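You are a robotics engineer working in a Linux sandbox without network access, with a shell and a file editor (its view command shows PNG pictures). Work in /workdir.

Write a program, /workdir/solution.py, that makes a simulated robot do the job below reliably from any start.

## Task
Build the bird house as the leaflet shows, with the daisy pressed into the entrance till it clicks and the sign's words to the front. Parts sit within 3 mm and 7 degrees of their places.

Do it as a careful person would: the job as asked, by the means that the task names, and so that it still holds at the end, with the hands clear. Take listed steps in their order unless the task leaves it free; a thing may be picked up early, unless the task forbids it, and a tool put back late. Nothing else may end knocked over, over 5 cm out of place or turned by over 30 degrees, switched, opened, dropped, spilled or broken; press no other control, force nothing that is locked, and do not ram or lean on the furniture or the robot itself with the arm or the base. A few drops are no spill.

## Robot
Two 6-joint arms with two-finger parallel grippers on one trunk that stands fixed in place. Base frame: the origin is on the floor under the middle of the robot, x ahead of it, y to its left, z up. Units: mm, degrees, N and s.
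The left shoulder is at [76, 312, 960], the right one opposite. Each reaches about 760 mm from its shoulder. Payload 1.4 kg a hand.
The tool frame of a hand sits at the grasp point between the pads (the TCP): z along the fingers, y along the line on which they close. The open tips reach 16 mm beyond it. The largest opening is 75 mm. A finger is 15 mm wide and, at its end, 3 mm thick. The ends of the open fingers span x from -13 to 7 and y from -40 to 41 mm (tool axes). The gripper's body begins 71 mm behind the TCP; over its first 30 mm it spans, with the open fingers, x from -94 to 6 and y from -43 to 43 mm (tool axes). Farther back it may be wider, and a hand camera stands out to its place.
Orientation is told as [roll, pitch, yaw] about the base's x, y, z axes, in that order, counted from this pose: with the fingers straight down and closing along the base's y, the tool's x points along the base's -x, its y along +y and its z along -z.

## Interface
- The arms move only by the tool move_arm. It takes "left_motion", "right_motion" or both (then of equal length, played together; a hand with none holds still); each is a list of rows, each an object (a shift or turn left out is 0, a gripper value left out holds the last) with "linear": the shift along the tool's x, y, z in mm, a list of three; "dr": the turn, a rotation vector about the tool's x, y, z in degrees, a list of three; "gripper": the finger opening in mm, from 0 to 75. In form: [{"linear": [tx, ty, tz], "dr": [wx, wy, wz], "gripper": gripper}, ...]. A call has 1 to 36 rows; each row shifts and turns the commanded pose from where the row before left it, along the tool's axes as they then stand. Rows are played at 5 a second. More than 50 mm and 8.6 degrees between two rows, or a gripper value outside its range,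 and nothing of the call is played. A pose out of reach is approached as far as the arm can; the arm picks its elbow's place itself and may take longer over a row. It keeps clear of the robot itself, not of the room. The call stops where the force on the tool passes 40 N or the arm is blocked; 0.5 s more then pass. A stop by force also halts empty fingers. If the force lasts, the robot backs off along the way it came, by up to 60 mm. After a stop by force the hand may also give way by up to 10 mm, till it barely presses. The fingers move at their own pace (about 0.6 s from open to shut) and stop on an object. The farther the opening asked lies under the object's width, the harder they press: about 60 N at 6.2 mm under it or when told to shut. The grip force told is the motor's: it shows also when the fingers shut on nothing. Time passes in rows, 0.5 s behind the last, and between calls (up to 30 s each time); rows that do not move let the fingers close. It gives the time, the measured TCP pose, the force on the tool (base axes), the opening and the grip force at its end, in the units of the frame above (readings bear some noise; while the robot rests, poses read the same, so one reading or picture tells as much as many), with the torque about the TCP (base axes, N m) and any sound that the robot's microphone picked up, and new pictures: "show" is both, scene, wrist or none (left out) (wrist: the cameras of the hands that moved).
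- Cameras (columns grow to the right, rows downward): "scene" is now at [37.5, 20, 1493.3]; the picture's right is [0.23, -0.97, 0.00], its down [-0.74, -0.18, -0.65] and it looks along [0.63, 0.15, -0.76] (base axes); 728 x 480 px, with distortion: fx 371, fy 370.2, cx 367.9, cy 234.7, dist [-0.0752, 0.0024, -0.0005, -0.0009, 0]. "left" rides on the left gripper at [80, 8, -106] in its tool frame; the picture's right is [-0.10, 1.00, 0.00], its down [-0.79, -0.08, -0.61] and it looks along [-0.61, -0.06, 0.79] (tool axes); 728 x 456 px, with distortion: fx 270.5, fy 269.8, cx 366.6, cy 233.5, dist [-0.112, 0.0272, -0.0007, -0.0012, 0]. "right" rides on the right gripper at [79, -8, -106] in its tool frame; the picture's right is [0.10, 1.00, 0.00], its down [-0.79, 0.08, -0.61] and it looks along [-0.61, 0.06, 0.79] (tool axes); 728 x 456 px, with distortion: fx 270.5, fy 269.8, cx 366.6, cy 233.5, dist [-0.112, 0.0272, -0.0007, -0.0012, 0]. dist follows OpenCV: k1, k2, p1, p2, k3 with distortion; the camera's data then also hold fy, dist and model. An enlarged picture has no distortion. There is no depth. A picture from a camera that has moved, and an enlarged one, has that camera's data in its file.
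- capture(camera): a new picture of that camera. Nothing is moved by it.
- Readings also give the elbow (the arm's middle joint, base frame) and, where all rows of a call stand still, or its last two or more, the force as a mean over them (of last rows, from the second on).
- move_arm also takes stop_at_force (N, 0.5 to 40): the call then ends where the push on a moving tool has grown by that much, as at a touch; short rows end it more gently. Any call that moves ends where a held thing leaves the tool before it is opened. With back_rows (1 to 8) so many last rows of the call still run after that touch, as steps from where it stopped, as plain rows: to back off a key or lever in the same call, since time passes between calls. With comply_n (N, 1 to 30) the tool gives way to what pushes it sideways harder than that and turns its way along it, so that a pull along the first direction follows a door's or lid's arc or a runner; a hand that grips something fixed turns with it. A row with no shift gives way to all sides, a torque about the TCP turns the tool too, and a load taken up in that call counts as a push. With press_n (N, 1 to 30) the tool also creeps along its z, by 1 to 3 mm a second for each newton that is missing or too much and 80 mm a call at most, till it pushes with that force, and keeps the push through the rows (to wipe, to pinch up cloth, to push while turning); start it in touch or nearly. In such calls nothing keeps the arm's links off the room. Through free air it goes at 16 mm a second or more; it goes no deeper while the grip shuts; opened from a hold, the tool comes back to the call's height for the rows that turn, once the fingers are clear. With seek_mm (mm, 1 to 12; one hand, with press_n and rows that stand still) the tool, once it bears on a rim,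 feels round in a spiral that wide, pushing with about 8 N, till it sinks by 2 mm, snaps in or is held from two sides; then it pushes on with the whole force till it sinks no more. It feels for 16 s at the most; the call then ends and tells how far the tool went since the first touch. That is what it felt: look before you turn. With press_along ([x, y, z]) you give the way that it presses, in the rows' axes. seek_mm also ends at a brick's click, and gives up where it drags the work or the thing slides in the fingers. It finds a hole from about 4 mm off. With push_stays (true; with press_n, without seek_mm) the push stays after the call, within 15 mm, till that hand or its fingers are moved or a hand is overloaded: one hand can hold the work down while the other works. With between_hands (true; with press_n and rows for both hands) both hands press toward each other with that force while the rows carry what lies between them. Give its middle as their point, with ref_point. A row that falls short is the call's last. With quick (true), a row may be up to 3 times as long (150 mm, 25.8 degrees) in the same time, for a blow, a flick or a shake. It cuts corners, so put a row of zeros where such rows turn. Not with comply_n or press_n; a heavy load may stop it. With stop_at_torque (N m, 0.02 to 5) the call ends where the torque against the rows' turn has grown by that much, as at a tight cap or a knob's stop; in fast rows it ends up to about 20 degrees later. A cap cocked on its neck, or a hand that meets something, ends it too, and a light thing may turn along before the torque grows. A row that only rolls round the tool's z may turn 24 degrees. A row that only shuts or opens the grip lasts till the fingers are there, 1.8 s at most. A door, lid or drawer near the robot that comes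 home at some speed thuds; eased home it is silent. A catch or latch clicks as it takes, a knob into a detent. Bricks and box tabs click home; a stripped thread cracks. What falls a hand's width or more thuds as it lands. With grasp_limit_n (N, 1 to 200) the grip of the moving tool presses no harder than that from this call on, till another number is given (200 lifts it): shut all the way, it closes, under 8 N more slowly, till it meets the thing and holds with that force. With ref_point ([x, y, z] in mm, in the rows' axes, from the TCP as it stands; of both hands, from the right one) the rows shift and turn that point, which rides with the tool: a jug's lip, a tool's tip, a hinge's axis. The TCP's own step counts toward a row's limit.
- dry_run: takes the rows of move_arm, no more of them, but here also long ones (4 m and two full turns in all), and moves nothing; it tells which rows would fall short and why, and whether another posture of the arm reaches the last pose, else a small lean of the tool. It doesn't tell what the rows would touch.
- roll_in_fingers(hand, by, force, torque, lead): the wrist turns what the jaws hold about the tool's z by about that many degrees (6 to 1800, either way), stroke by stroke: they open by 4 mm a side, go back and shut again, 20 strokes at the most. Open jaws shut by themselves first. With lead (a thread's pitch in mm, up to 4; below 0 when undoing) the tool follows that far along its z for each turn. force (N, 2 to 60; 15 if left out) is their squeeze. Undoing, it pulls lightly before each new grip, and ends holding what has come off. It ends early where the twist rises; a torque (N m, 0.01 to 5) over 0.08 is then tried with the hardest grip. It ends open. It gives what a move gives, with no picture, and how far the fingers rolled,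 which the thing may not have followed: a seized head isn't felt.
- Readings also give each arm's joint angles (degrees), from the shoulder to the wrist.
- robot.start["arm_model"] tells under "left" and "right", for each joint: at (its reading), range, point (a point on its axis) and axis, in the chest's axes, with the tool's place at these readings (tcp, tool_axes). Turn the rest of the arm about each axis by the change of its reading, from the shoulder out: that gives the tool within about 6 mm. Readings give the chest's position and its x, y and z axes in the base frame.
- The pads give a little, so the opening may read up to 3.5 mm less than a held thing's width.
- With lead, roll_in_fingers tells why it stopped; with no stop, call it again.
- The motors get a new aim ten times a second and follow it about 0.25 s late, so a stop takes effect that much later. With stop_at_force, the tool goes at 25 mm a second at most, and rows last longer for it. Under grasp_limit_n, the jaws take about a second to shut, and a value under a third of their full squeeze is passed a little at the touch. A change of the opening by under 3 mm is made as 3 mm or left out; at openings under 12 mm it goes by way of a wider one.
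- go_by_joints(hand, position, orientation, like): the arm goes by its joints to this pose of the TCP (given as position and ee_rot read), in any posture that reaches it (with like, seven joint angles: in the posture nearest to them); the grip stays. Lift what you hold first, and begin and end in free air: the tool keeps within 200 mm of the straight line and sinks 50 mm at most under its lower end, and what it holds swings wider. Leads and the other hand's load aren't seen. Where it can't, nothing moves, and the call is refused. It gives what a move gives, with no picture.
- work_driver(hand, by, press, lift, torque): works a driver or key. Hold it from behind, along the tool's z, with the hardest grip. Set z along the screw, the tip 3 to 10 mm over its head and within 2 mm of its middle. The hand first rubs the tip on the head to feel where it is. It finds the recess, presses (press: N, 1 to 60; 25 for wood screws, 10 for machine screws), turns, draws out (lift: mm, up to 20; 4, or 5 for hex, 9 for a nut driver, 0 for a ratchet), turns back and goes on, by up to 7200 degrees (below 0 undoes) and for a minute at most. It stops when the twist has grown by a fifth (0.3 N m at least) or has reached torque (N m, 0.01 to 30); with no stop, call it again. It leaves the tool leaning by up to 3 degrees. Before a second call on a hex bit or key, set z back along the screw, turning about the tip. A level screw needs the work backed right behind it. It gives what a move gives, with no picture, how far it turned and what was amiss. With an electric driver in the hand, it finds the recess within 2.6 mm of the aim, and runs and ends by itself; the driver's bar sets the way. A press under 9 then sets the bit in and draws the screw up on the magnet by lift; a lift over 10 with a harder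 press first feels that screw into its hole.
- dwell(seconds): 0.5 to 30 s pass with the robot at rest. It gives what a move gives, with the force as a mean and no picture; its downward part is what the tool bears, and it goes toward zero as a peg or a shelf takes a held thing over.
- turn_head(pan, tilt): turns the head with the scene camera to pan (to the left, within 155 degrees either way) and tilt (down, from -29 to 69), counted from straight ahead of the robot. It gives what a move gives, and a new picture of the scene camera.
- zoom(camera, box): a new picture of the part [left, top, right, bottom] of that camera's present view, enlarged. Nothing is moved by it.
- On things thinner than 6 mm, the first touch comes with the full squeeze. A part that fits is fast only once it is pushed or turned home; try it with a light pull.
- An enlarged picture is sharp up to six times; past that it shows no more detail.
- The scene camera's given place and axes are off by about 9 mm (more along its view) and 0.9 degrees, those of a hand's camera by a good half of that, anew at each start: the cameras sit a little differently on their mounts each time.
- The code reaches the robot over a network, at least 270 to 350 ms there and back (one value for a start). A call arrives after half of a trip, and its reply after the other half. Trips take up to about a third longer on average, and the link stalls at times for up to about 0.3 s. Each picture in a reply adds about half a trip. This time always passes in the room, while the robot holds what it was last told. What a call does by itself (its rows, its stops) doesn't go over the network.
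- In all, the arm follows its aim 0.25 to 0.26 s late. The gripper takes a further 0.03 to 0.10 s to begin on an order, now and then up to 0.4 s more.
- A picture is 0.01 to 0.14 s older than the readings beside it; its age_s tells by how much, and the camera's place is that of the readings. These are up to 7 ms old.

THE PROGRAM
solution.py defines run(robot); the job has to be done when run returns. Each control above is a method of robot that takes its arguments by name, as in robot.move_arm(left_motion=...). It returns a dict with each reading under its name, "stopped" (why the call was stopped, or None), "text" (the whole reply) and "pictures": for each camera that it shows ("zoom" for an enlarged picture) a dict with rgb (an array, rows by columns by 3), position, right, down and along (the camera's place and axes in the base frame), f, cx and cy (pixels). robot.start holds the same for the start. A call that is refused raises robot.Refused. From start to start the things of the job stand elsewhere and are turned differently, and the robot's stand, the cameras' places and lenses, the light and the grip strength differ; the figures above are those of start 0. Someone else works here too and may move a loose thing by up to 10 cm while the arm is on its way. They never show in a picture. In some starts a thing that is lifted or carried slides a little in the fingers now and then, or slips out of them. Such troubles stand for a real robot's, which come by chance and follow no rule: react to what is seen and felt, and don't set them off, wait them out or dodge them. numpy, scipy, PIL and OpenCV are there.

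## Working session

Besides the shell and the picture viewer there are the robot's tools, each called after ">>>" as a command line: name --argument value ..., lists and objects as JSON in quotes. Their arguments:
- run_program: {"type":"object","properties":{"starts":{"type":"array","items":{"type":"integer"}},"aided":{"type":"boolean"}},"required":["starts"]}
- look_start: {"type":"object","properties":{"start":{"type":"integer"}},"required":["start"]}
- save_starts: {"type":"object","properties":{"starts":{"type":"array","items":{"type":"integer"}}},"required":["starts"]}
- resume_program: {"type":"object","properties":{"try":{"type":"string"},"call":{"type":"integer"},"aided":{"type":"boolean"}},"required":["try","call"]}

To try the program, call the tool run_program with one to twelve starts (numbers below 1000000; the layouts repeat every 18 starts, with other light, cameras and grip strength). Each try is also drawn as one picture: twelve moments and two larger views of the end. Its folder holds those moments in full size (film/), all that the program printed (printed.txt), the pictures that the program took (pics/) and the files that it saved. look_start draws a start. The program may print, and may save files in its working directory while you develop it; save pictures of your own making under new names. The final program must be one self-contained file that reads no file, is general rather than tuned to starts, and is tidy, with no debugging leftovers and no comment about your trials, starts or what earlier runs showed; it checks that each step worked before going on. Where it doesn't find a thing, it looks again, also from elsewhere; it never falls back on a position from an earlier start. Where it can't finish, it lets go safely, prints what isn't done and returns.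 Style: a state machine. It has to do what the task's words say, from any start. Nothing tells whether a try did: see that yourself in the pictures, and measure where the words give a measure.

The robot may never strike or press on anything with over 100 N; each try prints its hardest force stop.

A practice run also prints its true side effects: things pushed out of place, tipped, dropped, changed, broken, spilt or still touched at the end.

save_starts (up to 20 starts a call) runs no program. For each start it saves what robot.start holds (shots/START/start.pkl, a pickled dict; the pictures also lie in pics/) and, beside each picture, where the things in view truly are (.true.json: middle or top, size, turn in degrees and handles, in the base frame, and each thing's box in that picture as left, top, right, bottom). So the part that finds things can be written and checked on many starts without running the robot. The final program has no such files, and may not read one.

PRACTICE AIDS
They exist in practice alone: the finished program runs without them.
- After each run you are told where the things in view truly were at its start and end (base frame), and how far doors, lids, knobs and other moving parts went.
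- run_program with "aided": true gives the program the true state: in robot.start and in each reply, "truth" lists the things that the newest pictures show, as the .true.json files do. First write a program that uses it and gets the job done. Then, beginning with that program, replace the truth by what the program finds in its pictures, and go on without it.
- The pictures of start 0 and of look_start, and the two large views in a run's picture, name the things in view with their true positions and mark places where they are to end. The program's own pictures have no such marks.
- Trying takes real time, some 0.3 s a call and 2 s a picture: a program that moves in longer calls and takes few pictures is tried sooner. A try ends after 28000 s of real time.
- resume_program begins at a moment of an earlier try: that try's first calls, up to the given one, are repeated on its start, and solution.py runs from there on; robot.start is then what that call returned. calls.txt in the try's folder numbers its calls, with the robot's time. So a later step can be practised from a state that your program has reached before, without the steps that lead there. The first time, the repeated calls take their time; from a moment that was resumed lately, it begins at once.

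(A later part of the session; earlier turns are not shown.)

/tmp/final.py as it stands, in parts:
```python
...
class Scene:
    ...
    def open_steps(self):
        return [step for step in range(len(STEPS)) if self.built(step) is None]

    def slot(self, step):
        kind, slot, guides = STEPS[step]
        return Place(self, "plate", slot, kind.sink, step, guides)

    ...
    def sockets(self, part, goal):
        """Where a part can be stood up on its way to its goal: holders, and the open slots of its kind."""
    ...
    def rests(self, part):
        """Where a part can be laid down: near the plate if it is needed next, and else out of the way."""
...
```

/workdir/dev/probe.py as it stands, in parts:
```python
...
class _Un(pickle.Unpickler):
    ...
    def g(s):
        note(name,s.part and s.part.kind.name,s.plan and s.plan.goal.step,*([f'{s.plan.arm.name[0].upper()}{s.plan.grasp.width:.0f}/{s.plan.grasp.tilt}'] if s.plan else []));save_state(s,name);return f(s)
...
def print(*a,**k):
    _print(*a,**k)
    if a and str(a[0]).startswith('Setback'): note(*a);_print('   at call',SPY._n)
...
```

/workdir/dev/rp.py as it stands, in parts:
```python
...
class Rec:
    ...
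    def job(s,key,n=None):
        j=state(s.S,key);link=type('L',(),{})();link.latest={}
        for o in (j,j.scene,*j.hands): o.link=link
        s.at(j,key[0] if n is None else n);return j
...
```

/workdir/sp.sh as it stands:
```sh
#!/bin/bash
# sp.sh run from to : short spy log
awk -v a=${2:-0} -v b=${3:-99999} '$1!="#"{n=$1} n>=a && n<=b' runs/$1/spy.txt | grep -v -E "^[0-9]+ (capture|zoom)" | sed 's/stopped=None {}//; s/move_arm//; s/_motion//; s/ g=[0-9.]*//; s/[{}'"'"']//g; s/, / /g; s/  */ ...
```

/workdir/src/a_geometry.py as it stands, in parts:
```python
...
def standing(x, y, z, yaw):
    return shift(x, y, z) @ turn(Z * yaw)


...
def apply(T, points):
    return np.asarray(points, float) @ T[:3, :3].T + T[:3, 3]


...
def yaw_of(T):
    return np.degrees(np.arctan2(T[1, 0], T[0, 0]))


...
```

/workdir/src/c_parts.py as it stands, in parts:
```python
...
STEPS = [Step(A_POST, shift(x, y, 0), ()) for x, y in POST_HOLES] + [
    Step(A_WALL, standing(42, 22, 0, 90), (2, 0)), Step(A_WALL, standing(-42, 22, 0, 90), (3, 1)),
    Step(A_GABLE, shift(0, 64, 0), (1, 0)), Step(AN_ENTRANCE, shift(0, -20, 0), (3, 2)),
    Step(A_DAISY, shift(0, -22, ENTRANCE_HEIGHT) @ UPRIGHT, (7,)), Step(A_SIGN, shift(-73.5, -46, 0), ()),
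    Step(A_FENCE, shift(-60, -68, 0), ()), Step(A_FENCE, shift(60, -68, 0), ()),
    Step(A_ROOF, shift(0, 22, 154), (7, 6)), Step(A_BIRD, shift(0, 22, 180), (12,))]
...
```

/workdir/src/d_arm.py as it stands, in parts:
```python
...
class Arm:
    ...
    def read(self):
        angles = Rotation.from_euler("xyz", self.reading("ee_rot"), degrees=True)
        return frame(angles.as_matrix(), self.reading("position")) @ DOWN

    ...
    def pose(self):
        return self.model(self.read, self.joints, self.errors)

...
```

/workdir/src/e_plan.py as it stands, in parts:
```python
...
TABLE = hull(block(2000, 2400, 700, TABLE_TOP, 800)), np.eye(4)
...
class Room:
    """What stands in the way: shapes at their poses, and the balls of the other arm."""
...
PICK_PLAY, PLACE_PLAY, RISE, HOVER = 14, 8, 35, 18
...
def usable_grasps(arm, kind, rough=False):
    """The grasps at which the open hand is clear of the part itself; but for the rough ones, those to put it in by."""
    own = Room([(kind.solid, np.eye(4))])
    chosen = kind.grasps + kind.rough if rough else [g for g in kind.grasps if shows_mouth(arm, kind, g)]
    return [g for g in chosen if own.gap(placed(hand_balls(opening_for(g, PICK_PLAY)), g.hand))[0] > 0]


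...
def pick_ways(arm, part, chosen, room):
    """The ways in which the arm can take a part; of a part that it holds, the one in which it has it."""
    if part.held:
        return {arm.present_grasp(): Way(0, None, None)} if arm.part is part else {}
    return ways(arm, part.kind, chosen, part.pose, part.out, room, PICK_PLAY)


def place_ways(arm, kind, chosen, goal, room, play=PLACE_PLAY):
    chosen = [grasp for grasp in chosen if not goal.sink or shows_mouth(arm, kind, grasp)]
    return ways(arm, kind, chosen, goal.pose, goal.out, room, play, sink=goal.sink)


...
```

View /workdir/dev/v.png

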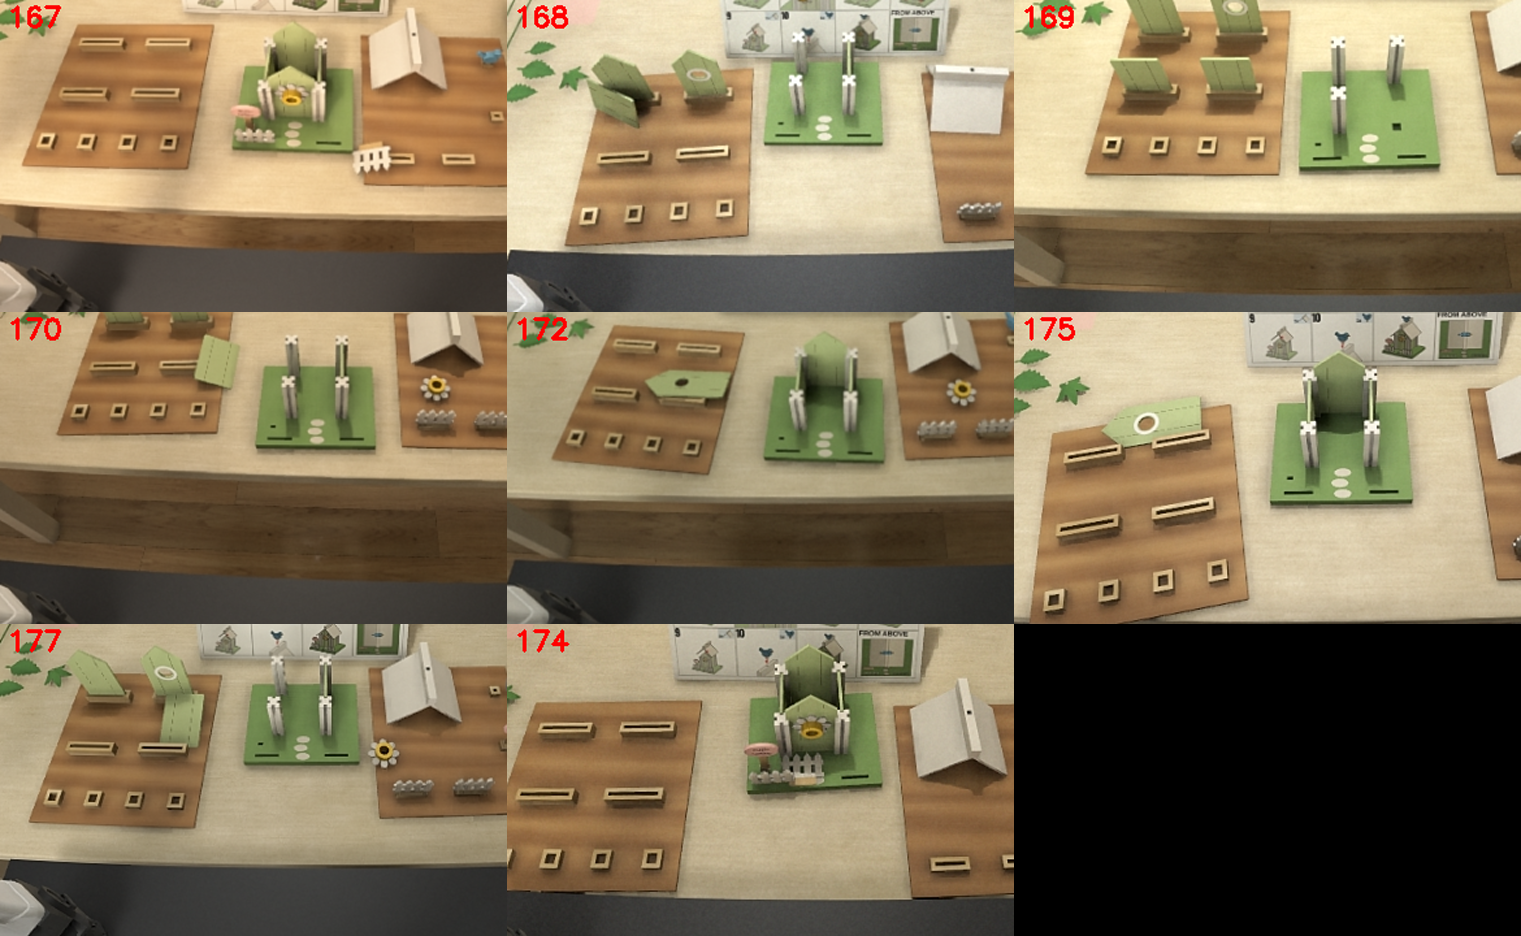

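```bash
cd /workdir && cat dev/st.py; cat > dev/t72.py <<'P'
exec(open('/workdir/dev/rp.py').read())
def last_choose(run,n=-1):
    R=Rec(run);key=[k for k in R.keys if k[1]=='choose'][n];return R,R.job(key),key
def diag(run,n=-1):
    R,j,key=last_choose(run,n);sc=j.scene;st=sc.open_steps()[0];kind=STEPS[st].kind;goal=sc.slot(st)
    for part in [p for p in sc.standing() if p.kind is kind and p.step is None]:
        print(run,key,kind.name,'mid',apply(part.pose,kind.shape.middle),'x',part.pose[:3,0],'y',part.pose[:3,1],'z',part.pose[:3,2],'low',apply(part.pose,kind.shape.points)[:,2].min().round(1))
        room=j.hands[0].room(part)
        for h in j.hands:
            u=usable_grasps(h,kind,True);p=pick_ways(h,part,u,room);p0=pick_ways(h,part,u,Room([TABLE]));p1=pick_ways(h,part,u,Room([]))
            print('  ',h.name,'usable',len(u),'picks',len(p),'table only',len(p0),'free',len(p1),sorted({(round(g.width),g.tilt) for g in p}))
        print('   rests',len(sc.rests(part)),'sockets',len(sc.sockets(part,goal)))
    return j
if __name__=='__main__':
    for r in sys.argv[1:]: diag('040_start'+r)
P
python -W ignore dev/t72.py 167 168 169 170 172 175 177
```

```text
# load pickled job states offline
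import io,zlib
class _Un(pickle.Unpickler):
    def persistent_load(s,i):
        return {'K':lambda:[k for k in KN.values() if k.name==i[1:]][0],'L':lambda:s.link,'T':lambda:globals()[i[1:]],'N':lambda:None}[i[0]]()
def states(run): return pickle.load(open(f'/workdir/runs/{run}/states.pkl','rb'))
def state(S,key):
    u=_Un(io.BytesIO(zlib.decompress(S[key])));u.link=None;return u.load()
def sigma(arm,q):
    read=arm.chain.forward(q[None])[0][0];g=arm.model(read,q,arm.errors)
    J=np.array([offset(g,arm.model(read,q,arm.errors+s))/0.1 for s in np.eye(21)*0.1]).T
    return np.sqrt(np.diag(J@arm.covariance@J.T))
040_start167 (865, 'choose') fence mid [324.26 -60.73 762.97] x [ 0.02 -0.93  0.36] y [0.01 0.37 0.93] z [-1.   -0.01  0.02] low 749.2
   left usable 194 picks 0 table only 0 free 14 []
   right usable 194 picks 0 table only 3 free 29 []
   rests 16 sockets 2
040_start168 (341, 'choose') side wall mid [427.22 386.15 756.01] x [ 0.91 -0.41  0.01] y [-0.    0.01  1.  ] z [-0.41 -0.91  0.01] low 753.1
   left usable 296 picks 0 table only 80 free 107 []
   right usable 296 picks 0 table only 0 free 6 []
   rests 8 sockets 2
040_start169 (274, 'choose') post mid [779.09 286.77 760.01] x [0.79 0.62 0.  ] y [ 0. -0.  1.] z [ 0.62 -0.79 -0.  ] low 749.9
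   left usable 354 picks 0 table only 0 free 104 []
   right usable 354 picks 0 table only 0 free 0 []
   rests 20 sockets 4
040_start170 (373, 'choose') side wall mid [550.7  219.42 766.04] x [-0.03 -0.89 -0.46] y [-0.02 -0.46  0.89] z [-1.    0.03 -0.  ] low 747.9
   left usable 296 picks 0 table only 4 free 66 []
   right usable 296 picks 0 table only 0 free 14 []
   rests 6 sockets 2
040_start172 (451, 'choose') entrance gable mid [525.59 234.5  769.72] x [-0.15 -0.98  0.12] y [-0.15  0.14  0.98] z [-0.98  0.13 -0.17] low 754.6
   left usable 516 picks 30 table only 45 free 60 [(71, -100), (71, -90), (71, -80), (71, -70), (71, -60), (71, -50)]
   right usable 516 picks 0 table only 0 free 26 []
   rests 2 sockets 2
040_start175 (556, 'choose') entrance gable mid [452.2  308.78 758.14] x [ 0.98  0.2  -0.  ] y [-0.  0. -1.] z [-0.2   0.98  0.  ] low 756.0
   left usable 516 picks 13 table only 141 free 165 [(71, -90), (71, -80), (71, -70), (71, -60), (71, -50), (71, -40), (71, 90), (71, 100), (71, 110), (71, 120)]
   right usable 516 picks 0 table only 0 free 0 []
   rests 2 sockets 2
040_start177 (354, 'choose') side wall mid [444.79 280.23 767.57] x [ 0.01 -1.   -0.  ] y [-0.2  -0.01  0.98] z [-0.98 -0.01 -0.2 ] low 755.5
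   left usable 296 picks 16 table only 56 free 68 [(71, -90), (71, -80), (71, -70), (71, -60), (71, -50)]
   right usable 296 picks 0 table only 0 free 11 []
   rests 10 sockets 2
```

```bash
cd /workdir && grep " post " runs/040_start169/vision.txt | awk '$1>175' | awk '{s=substr($3,5)+0; if (s>0.40) print}' | cut -c1-125 | head -30; ./sp.sh 040_start169 225 256 130 | head -30; cp runs/040_start169/film.png dev/v.png
```

```text
188 post sup=0.96 n=103 d=[ 0.03 -0.06 -0.16 -0.16 -0.12 -0.01] at=[419.2  15.2 765.2] yaw=-88.6 up=1.00
188 post sup=0.79 n=122 d=[-0.02  0.14 -0.11 -0.15  0.32  0.15] at=[504.9 -67.  765.7] yaw=1.3 up=1.00
188 post sup=0.79 n=134 d=[ 0.27 -0.27  0.1  -0.08 -0.31 -0.04] at=[505.2 -67.1 766.1] yaw=1.3 up=1.00
191 post sup=0.85 n=101 d=[0.26 1.44 0.21 0.06 0.09 0.49] at=[387.6 346.6 767.5] yaw=0.4 up=1.00
191 post sup=0.85 n=101 d=[ 1.19  1.55 -0.17  0.11 -0.16  0.72] at=[388.5 346.7 767.1] yaw=0.7 up=1.00
199 post sup=0.91 n=148 d=[ 0.97  0.11  0.11  0.12 -0.31 -0.03] at=[504.8  18.2 794.2] yaw=1.2 up=1.00
199 post sup=0.91 n=148 d=[ 0.99  0.11  0.08  0.12 -0.27 -0.01] at=[504.9  18.2 794.2] yaw=1.3 up=1.00
203 post sup=0.89 n=150 d=[ 0.98  0.13  0.11  0.12 -0.32 -0.03] at=[503.8  17.4 786.8] yaw=1.6 up=1.00
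203 post sup=0.89 n=150 d=[ 1.01  0.13  0.05  0.12 -0.28 -0.01] at=[503.8  17.4 786.8] yaw=1.6 up=1.00
207 post sup=0.91 n=151 d=[ 1.05  0.1  -0.01  0.1  -0.28 -0.02] at=[503.4  15.4 781.1] yaw=1.2 up=1.00
207 post sup=0.91 n=151 d=[ 1.07  0.1  -0.04  0.1  -0.25 -0.02] at=[503.4  15.4 781.1] yaw=1.2 up=1.00
218 post sup=0.90 n=202 d=[ 0.09 -0.15 -0.51 -0.03 -0.    0.04] at=[502.8  15.8 765.8] yaw=1.4 up=1.00
232 post sup=0.96 n=103 d=[ 0.03 -0.05 -0.15 -0.16 -0.11 -0.02] at=[419.2  15.2 765.2] yaw=-88.6 up=1.00
232 post sup=0.79 n=122 d=[ 0.02  0.11 -0.08 -0.16  0.28  0.17] at=[504.9 -67.1 765.7] yaw=1.3 up=1.00
232 post sup=0.79 n=134 d=[ 0.25 -0.28  0.09 -0.08 -0.3  -0.04] at=[505.2 -67.1 766.1] yaw=1.3 up=1.00
232 post sup=0.93 n=103 d=[-0.15  0.03 -0.14  0.02  0.08  0.01] at=[502.9  17.  765.4] yaw=1.4 up=1.00
249 post sup=0.41 n=130 d=[-5.56  0.04  3.25  0.04  7.57  0.  ] at=[751.9 321.9 760. ] yaw=37.6 up=-0.00
249 post sup=0.49 n=150 d=[-0.22  0.07 -0.11  0.12  0.51 -0.  ] at=[751.6 321.8 760.1] yaw=38.1 up=-0.00
249 post sup=0.41 n=117 d=[ 4.71 -0.44  2.8  -0.23  8.43 -0.98] at=[843.9 280.2 759.6] yaw=-51.6 up=0.00
249 post sup=0.48 n=146 d=[-3.98 -1.9  -0.97  1.23  1.9  -0.14] at=[743.8 315.5 761.2] yaw=39.3 up=0.00
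256 post sup=0.96 n=103 d=[ 0.03 -0.06 -0.15 -0.16 -0.12 -0.  ] at=[419.2  15.2 765.2] yaw=-88.6 up=1.00
256 post sup=0.78 n=122 d=[-0.01  0.13 -0.1  -0.15  0.31  0.19] at=[504.9 -67.  765.7] yaw=1.3 up=1.00
256 post sup=0.78 n=134 d=[ 0.28 -0.27  0.11 -0.07 -0.32 -0.01] at=[505.3 -67.1 766.1] yaw=1.3 up=1.00
256 post sup=0.94 n=103 d=[-0.14  0.03 -0.13  0.02  0.07 -0.02] at=[502.9  17.  765.4] yaw=1.4 up=1.00
259 post sup=0.96 n=103 d=[ 0.03 -0.06 -0.15 -0.16 -0.12  0.01] at=[419.2  15.2 765.2] yaw=-88.6 up=1.00
259 post sup=0.79 n=122 d=[ 0.01  0.13 -0.09 -0.15  0.3   0.16] at=[504.9 -67.  765.7] yaw=1.3 up=1.00
259 post sup=0.80 n=134 d=[ 0.25 -0.27  0.08 -0.08 -0.3  -0.02] at=[505.2 -67.1 766.1] yaw=1.3 up=1.00
259 post sup=0.94 n=103 d=[-0.14  0.03 -0.13  0.01  0.07 -0.03] at=[502.9  17.  765.4] yaw=1.4 up=1.00
262 post sup=0.96 n=103 d=[ 0.03 -0.06 -0.15 -0.16 -0.11  0.01] at=[419.2  15.3 765.2] yaw=-88.6 up=1.00
262 post sup=0.79 n=122 d=[ 0.03  0.11 -0.07 -0.16  0.28  0.17] at=[504.9 -67.1 765.7] yaw=1.3 up=1.00
# choose post None
# plan_righting post None
# plan_lift post None
# search post None
233 left: 26 t=466.8 p=[353.2 303.1 1027.3] r=[2.6 -11.9 -2.2] f=[-1.7 0.6 -0.9] gap=28.3 
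239 left: 26 t=484.1 p=[195.6 523.7 1022.0] r=[0.4 -5.1 54.8] f=[-0.3 -1.1 -0.4] gap=28.3 
240 right: 26 t=490.3 p=[356.6 -292.8 1033.2] r=[1.0 -18.0 0.8] f=[1.3 -0.9 1.1] gap=28.3 
246 right: 14 t=506.5 p=[418.1 -73.5 1034.9] r=[1.1 -18.5 30.9] f=[1.7 0.4 0.6] gap=28.3 
252 right: 36 t=534.9 p=[230.1 -517.4 1021.8] r=[0.1 -5.9 -48.4] f=[-0.3 2.1 -1.7] gap=28.3 
253 right: 3 t=536.5 p=[195.1 -525.4 1018.0] r=[-0.1 -4.9 -55.0] f=[-0.6 2.0 -1.1] gap=28.3 
# survey post None
254 turn_head pan: 0 tilt: 52 t=537.9 p=[195.3 -525.2 1018.0] r=[-0.1 -4.9 -54.9] f=[0.6 -0.1 0.8] gap=28.3 
# choose post None
# plan_righting post None
# plan_lift post None
# Setback: the post cannot be brought to its place.
# recover post None
# survey post None
```

View /workdir/dev/v.png

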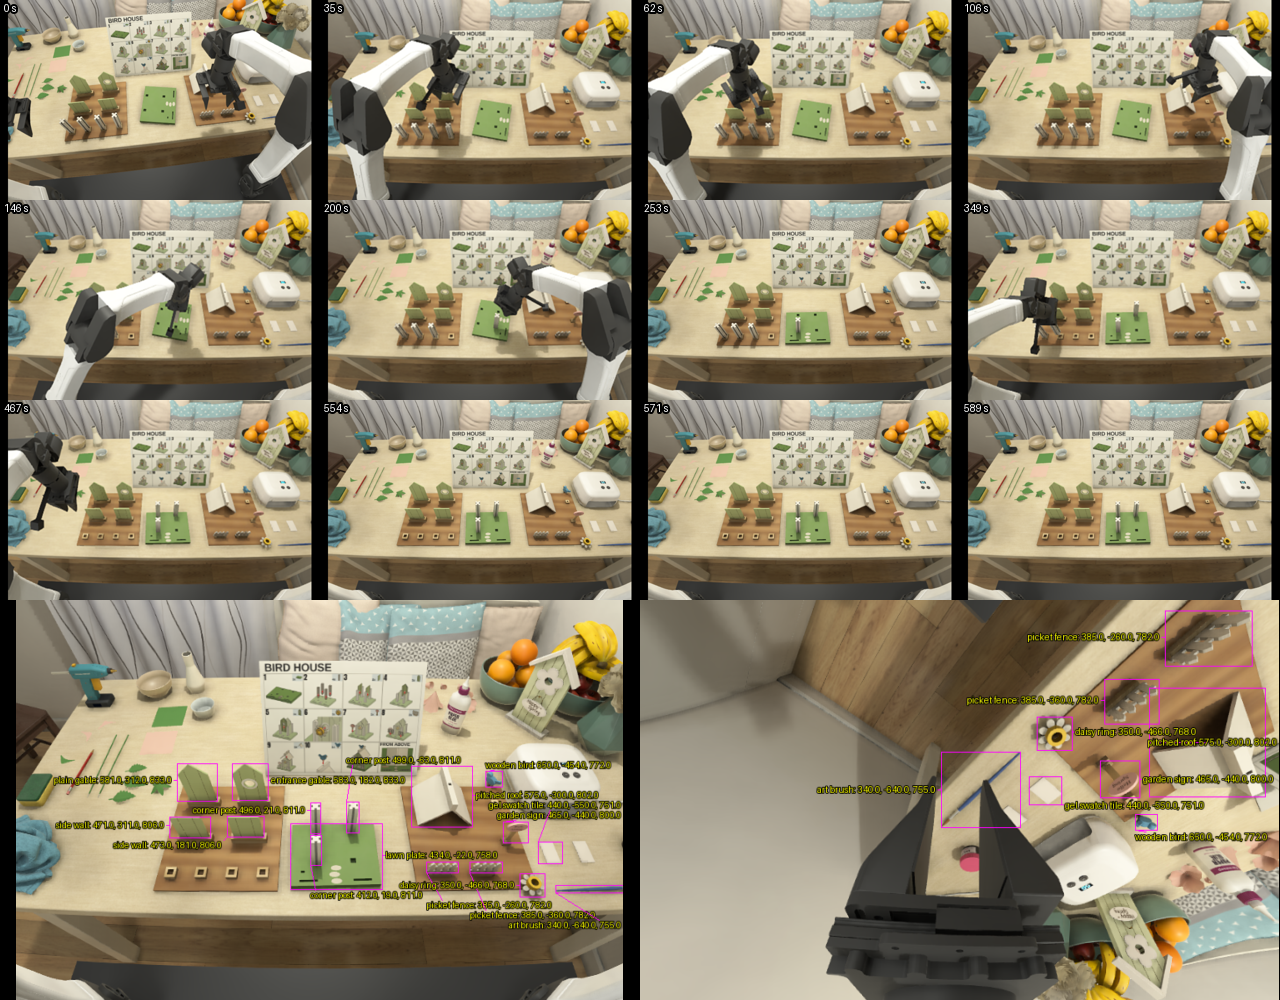

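```bash
cd /workdir && cat > dev/t73.py <<'P'
exec(open('/workdir/dev/t72.py').read().split("if __name__")[0])
for r in sys.argv[1:]:
    R,j,key=last_choose('040_start'+r);sc=j.scene;st=sc.open_steps()[0];kind=STEPS[st].kind;goal=sc.slot(st)
    part=[p for p in sc.standing() if p.kind is kind and p.step is None][0];room=j.hands[0].room(part);arms=j.hands
    T=lambda d:{a.name[0]:sorted({(round(g.width),g.tilt) for g in d[a]}) for a in arms if d[a]}
    N=lambda d:{a.name[0]:len(d[a]) for a in arms if d[a]}
    at=lambda place,play:{arm:place_ways(arm,kind,usable_grasps(arm,kind),place,room,play) for arm in arms}
    picks={arm:pick_ways(arm,part,usable_grasps(arm,kind,True),room) for arm in arms};ag=at(goal,PLACE_PLAY)
    print(r,kind.name,'goal',T(ag))
    socks=sc.sockets(part,goal);asock=[at(s,PICK_PLAY) for s in socks]
    for s,a in zip(socks,asock): print('  socket',s.pose[:3,3].round(),round(yaw_of(s.pose)),T(a))
    for s in sc.rests(part):
        a=at(s,PICK_PLAY);f={arm:place_ways(arm,kind,picks[arm],s,room) for arm in arms}
        print('  rest',s.base,apply(s.pose,kind.shape.middle).round(),'z',s.pose[:3,2].round(1),'y',s.pose[2,1].round(),'first',N(f),'take',N(a),'direct',N({m:set(a[m])&set(ag[m]) for m in arms}),'via',[N({m:set(a[m])&set(k[m]) for m in arms}) for k in asock])
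P
python -W ignore dev/t73.py 177 175 172 | cut -c1-330
```

```text
177 side wall goal {'l': [(4, 20), (4, 30), (4, 40), (4, 50), (71, -50), (71, -45), (71, -40), (71, -35), (71, -30), (71, -25), (71, -20), (71, -15), (71, 25), (71, 30), (71, 35), (71, 40), (71, 45), (71, 50), (71, 55), (71, 60), (71, 70)], 'r': [(4, 40), (71, 40), (71, 45), (71, 50), (71, 55), (71, 60)]}
  socket [386. 303. 756.] -90 {'l': [(4, -60), (4, -50), (4, -40), (4, -30), (4, -20), (4, -10), (4, 0), (4, 10), (4, 20), (4, 30), (4, 40), (71, -10), (71, -5), (71, 0), (71, 5), (71, 10), (71, 15), (71, 20), (71, 25), (71, 30), (71, 35), (71, 40), (71, 45), (71, 50), (71, 55), (71, 60)], 'r': [(4, 50)]}
  socket [386. 433. 756.] -90 {'l': [(4, -70), (4, -60), (4, -50), (4, -40), (4, -30), (4, -20), (4, -10), (4, 0), (4, 10), (4, 20), (4, 30), (4, 40), (4, 50), (4, 60), (71, -5), (71, 0), (71, 5), (71, 10), (71, 15), (71, 20), (71, 25), (71, 30), (71, 35), (71, 40), (71, 45), (71, 50), (71, 55), (71, 60), (71, 70)]}
  rest plate [418.  87. 768.] z [ 0. -1.  0.] y 1.0 first {} take {} direct {} via [{}, {}]
  rest plate [418.  87. 768.] z [-0.  1.  0.] y 1.0 first {} take {'l': 4} direct {'l': 4} via [{'l': 2}, {'l': 3}]
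  rest right [ 400. -291.  758.] z [-1. -0.  0.] y 1.0 first {} take {'r': 2} direct {} via [{}, {}]
  rest right [ 398. -181.  758.] z [-0.7 -0.7  0. ] y 1.0 first {} take {'r': 3} direct {} via [{}, {}]
  rest right [ 371. -181.  758.] z [ 0. -1.  0.] y 1.0 first {} take {} direct {} via [{}, {}]
  rest right [ 398. -181.  758.] z [ 0.7 -0.7  0. ] y 1.0 first {} take {} direct {} via [{}, {}]
  rest right [ 400. -291.  758.] z [1. 0. 0.] y 1.0 first {} take {} direct {} via [{}, {}]
  rest right [ 398. -181.  758.] z [0.7 0.7 0. ] y 1.0 first {} take {} direct {} via [{}, {}]
  rest right [ 371. -181.  758.] z [-0.  1.  0.] y 1.0 first {'l': 2} take {} direct {} via [{}, {}]
  rest right [ 398. -181.  758.] z [-0.7  0.7  0. ] y 1.0 first {'l': 5} take {'l': 2, 'r': 2} direct {} via [{}, {}]
175 entrance gable goal {'l': [(4, 30), (71, 30), (71, 40), (71, 50)], 'r': [(4, 30), (71, 30), (71, 40)]}
  socket [417. 252. 756.] -78 {'l': [(4, -70), (4, -60), (4, -50), (4, -40), (4, -30), (4, -20), (4, -10), (4, 0), (4, 10), (4, 20), (4, 30), (71, 0), (71, 10), (71, 20), (71, 30), (71, 40), (71, 50)]}
  socket [417. 252. 756.] 102 {'l': [(4, -70), (4, -60), (4, -50), (4, -40), (4, -30), (4, -20), (4, -10), (4, 0), (4, 10), (4, 20), (4, 30), (71, 0), (71, 10), (71, 20), (71, 30), (71, 40), (71, 50)]}
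  rest right [ 337. -414.  758.] z [-1. -0.  0.] y 1.0 first {} take {} direct {} via [{}, {}]
  rest right [ 337. -414.  758.] z [-1. -0.  0.] y -1.0 first {} take {} direct {} via [{}, {}]
172 entrance gable goal {'l': [(4, -50), (4, -40), (4, -30), (4, -20), (4, 30), (71, 20), (71, 30), (71, 40), (71, 50)], 'r': [(4, 30), (71, 30), (71, 40)]}
  socket [568. 279. 756.] -94 {'l': [(71, 20), (71, 30), (71, 40), (71, 50)]}
  socket [568. 279. 756.] 86 {'l': [(71, 20), (71, 30), (71, 40), (71, 50)]}
  rest right [ 472. -322.  758.] z [-1. -0.  0.] y 1.0 first {} take {'r': 1} direct {} via [{}, {}]
  rest right [ 472. -322.  758.] z [-1. -0.  0.] y -1.0 first {} take {'r': 1} direct {} via [{}, {}]
```

```bash
cd /workdir; ls; wc -l src/*.py; cat mk.sh; diff -r src bak/src_039 | head -150
```

```text
__pycache__
bak
dev
dry.sh
dry2.sh
mk.sh
pics
runs
shots
solution.py
sp.sh
src
st.sh
start0
   244 src/a_geometry.py
   225 src/b_vision.py
   217 src/c_parts.py
   312 src/d_arm.py
   223 src/e_plan.py
   459 src/f_scene.py
   525 src/g_hand.py
   251 src/h_job.py
  2456 total
#!/bin/bash
# dev build: [-r run call] [experiment files]   (-r embeds the job's state at that call, for resume_program)
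cd /workdir; : > /tmp/resume.py
if [ "$1" = -r ]; then python - $2 $3 > /tmp/resume.py <<'P'
import sys,pickle,base64
S=pickle.load(open(f'runs/{sys.argv[1]}/states.pkl','rb'))[0];k=[k for k in S if k[0]==int(sys.argv[2])][0]
print(f'CALL0={k[0]}\nRESUME=({k[1]!r},{base64.b64encode(S[k])!r})');print(k,file=sys.stderr)
P
shift 3; fi
cat src/*.py dev/probe.py /tmp/resume.py "$@" dev/spy.py > solution.py; python -m py_compile solution.py
diff -r src/a_geometry.py bak/src_039/a_geometry.py
1,11d0
< """Builds the bird house of the leaflet with two arms.
< 
< The head's camera finds the plate, the two boards and the parts by fitting the edges of their shapes to its pictures.
< Each hand learns its arm's errors from its own camera, and with that camera steers a held part onto its place.
< The class Job at the end is the state machine:
< 
<     survey -> choose -> pick -> steady -> carry -> insert -> release -> check -> survey ... -> finish
< 
< Side states take the hands' bearings, turn the plate, search for a part, lift the loose roof, stow a held part and
< set a part right. A Trouble in any state leads to recover and a new survey; too many in a row lead to give_up.
< """
68,69c57,58
< def wrap(angle):
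<     return (angle + 180) % 360 - 180
---
> def wrap(angle, period=360):
>     return (angle + period / 2) % period - period / 2
diff -r src/b_vision.py bak/src_039/b_vision.py
7d6
< FAINT_EDGE = 0.07  # the strength at which an edge counts by half
34a34,46
>     def project(self, points):
>         return self.pixels(apply(inv(self.pose), points))
> 
>     def rays(self, pixels):
>         """The lines of sight through pixels, in the base frame."""
>         p = (np.asarray(pixels, float).reshape(-1, 1, 2) - self.centre) / self.focal
>         p = cv2.undistortPoints(p, np.eye(3), self.dist)[:, 0]
>         return unit(np.c_[p, np.ones(len(p))]) @ self.pose[:3, :3].T
> 
>     def on_level(self, pixels, z):
>         rays, eye = self.rays(pixels), self.pose[:3, 3]
>         return eye + rays * ((z - eye[2]) / rays[:, 2])[:, None]
> 
76,78c88,94
<         self.share = shape.share[index]
<         self.pixels = view.pixels(apply(local, self.points))
<         self.tangent = unit(view.pixels(apply(local, self.points + 0.2 * shape.along[index])) - self.pixels)
---
>         self.share, self.along = shape.share[index], shape.along[index]
>         self.place(pose)
> 
>     def place(self, pose):
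>         local = inv(self.view.pose) @ pose
>         self.pixels = self.view.pixels(apply(local, self.points))
>         self.tangent = unit(self.view.pixels(apply(local, self.points + 0.2 * self.along)) - self.pixels)
79a96
>         self.local = local
86c103
<     def profile(self, reach, blur, step):
---
>     def profile(self, reach, blur, step=1.0):
108a126,128
> FAINT_EDGE = 0.07
> 
> 
150,151c170
<     def refine(self, reaches):
<         """Draws the edges onto the likeliest ones within each of these reaches (in pixels) in turn."""
---
>     def refine(self, reaches=(8, 5, 3, 2, 2)):
diff -r src/c_parts.py bak/src_039/c_parts.py
11,12c11,12
< def peg(width, thick, length):
<     return slab(mirrored([(width / 2 - 0.8, -length), (width / 2, 2.5 - length), (width / 2, 0)]), thick)
---
> def peg(width, thick, length, taper=0.8):
>     return slab(mirrored([(width / 2 - taper, -length), (width / 2, 2.5 - length), (width / 2, 0)]), thick)
diff -r src/d_arm.py bak/src_039/d_arm.py
84c84
<     def raised(self, joints, lift, fold):
---
>     def raised(self, joints, lift, fold=0):
176,177c176,177
<     def strain(self, force):
<         """The lead of the aim at which the soft joints exert a force and no twist."""
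---
>     def strain(self, force, point=None):
>         """The lead of the aim at which the soft joints exert a force (through a point) and no twist."""
180c180
<         levers = (tools[0, :3, 3] - points[0]) / 1000
---
>         levers = ((tools[0, :3, 3] if point is None else point) - points[0]) / 1000
185c185
<     def learn(self, pose, doubt):
---
>     def learn(self, pose, doubt=1.0):
198,199c198,199
<     def cover(self, pose):
<         """What of the hand, at a pose, may hide things from a camera."""
---
>     def cover(self, pose=np.eye(4)):
>         """What of the hand may hide things from its camera."""
diff -r src/e_plan.py bak/src_039/e_plan.py
63c63
< def route(arm, goal, room, balls, margin):
---
> def route(arm, goal, room, balls, margin=14.0):
```

```bash
cd /workdir; cat src/*.py > solution.py; python -m py_compile solution.py && awk 'length>120' solution.py | wc -l; python -m pyflakes solution.py 2>&1 | head; rm -rf bak/src_041; cp -r src bak/src_041; md5sum solution.py
```

```text
0
python3.13: No module named pyflakes
2d41bbd52840b96588766ea0a1111628  solution.py
```

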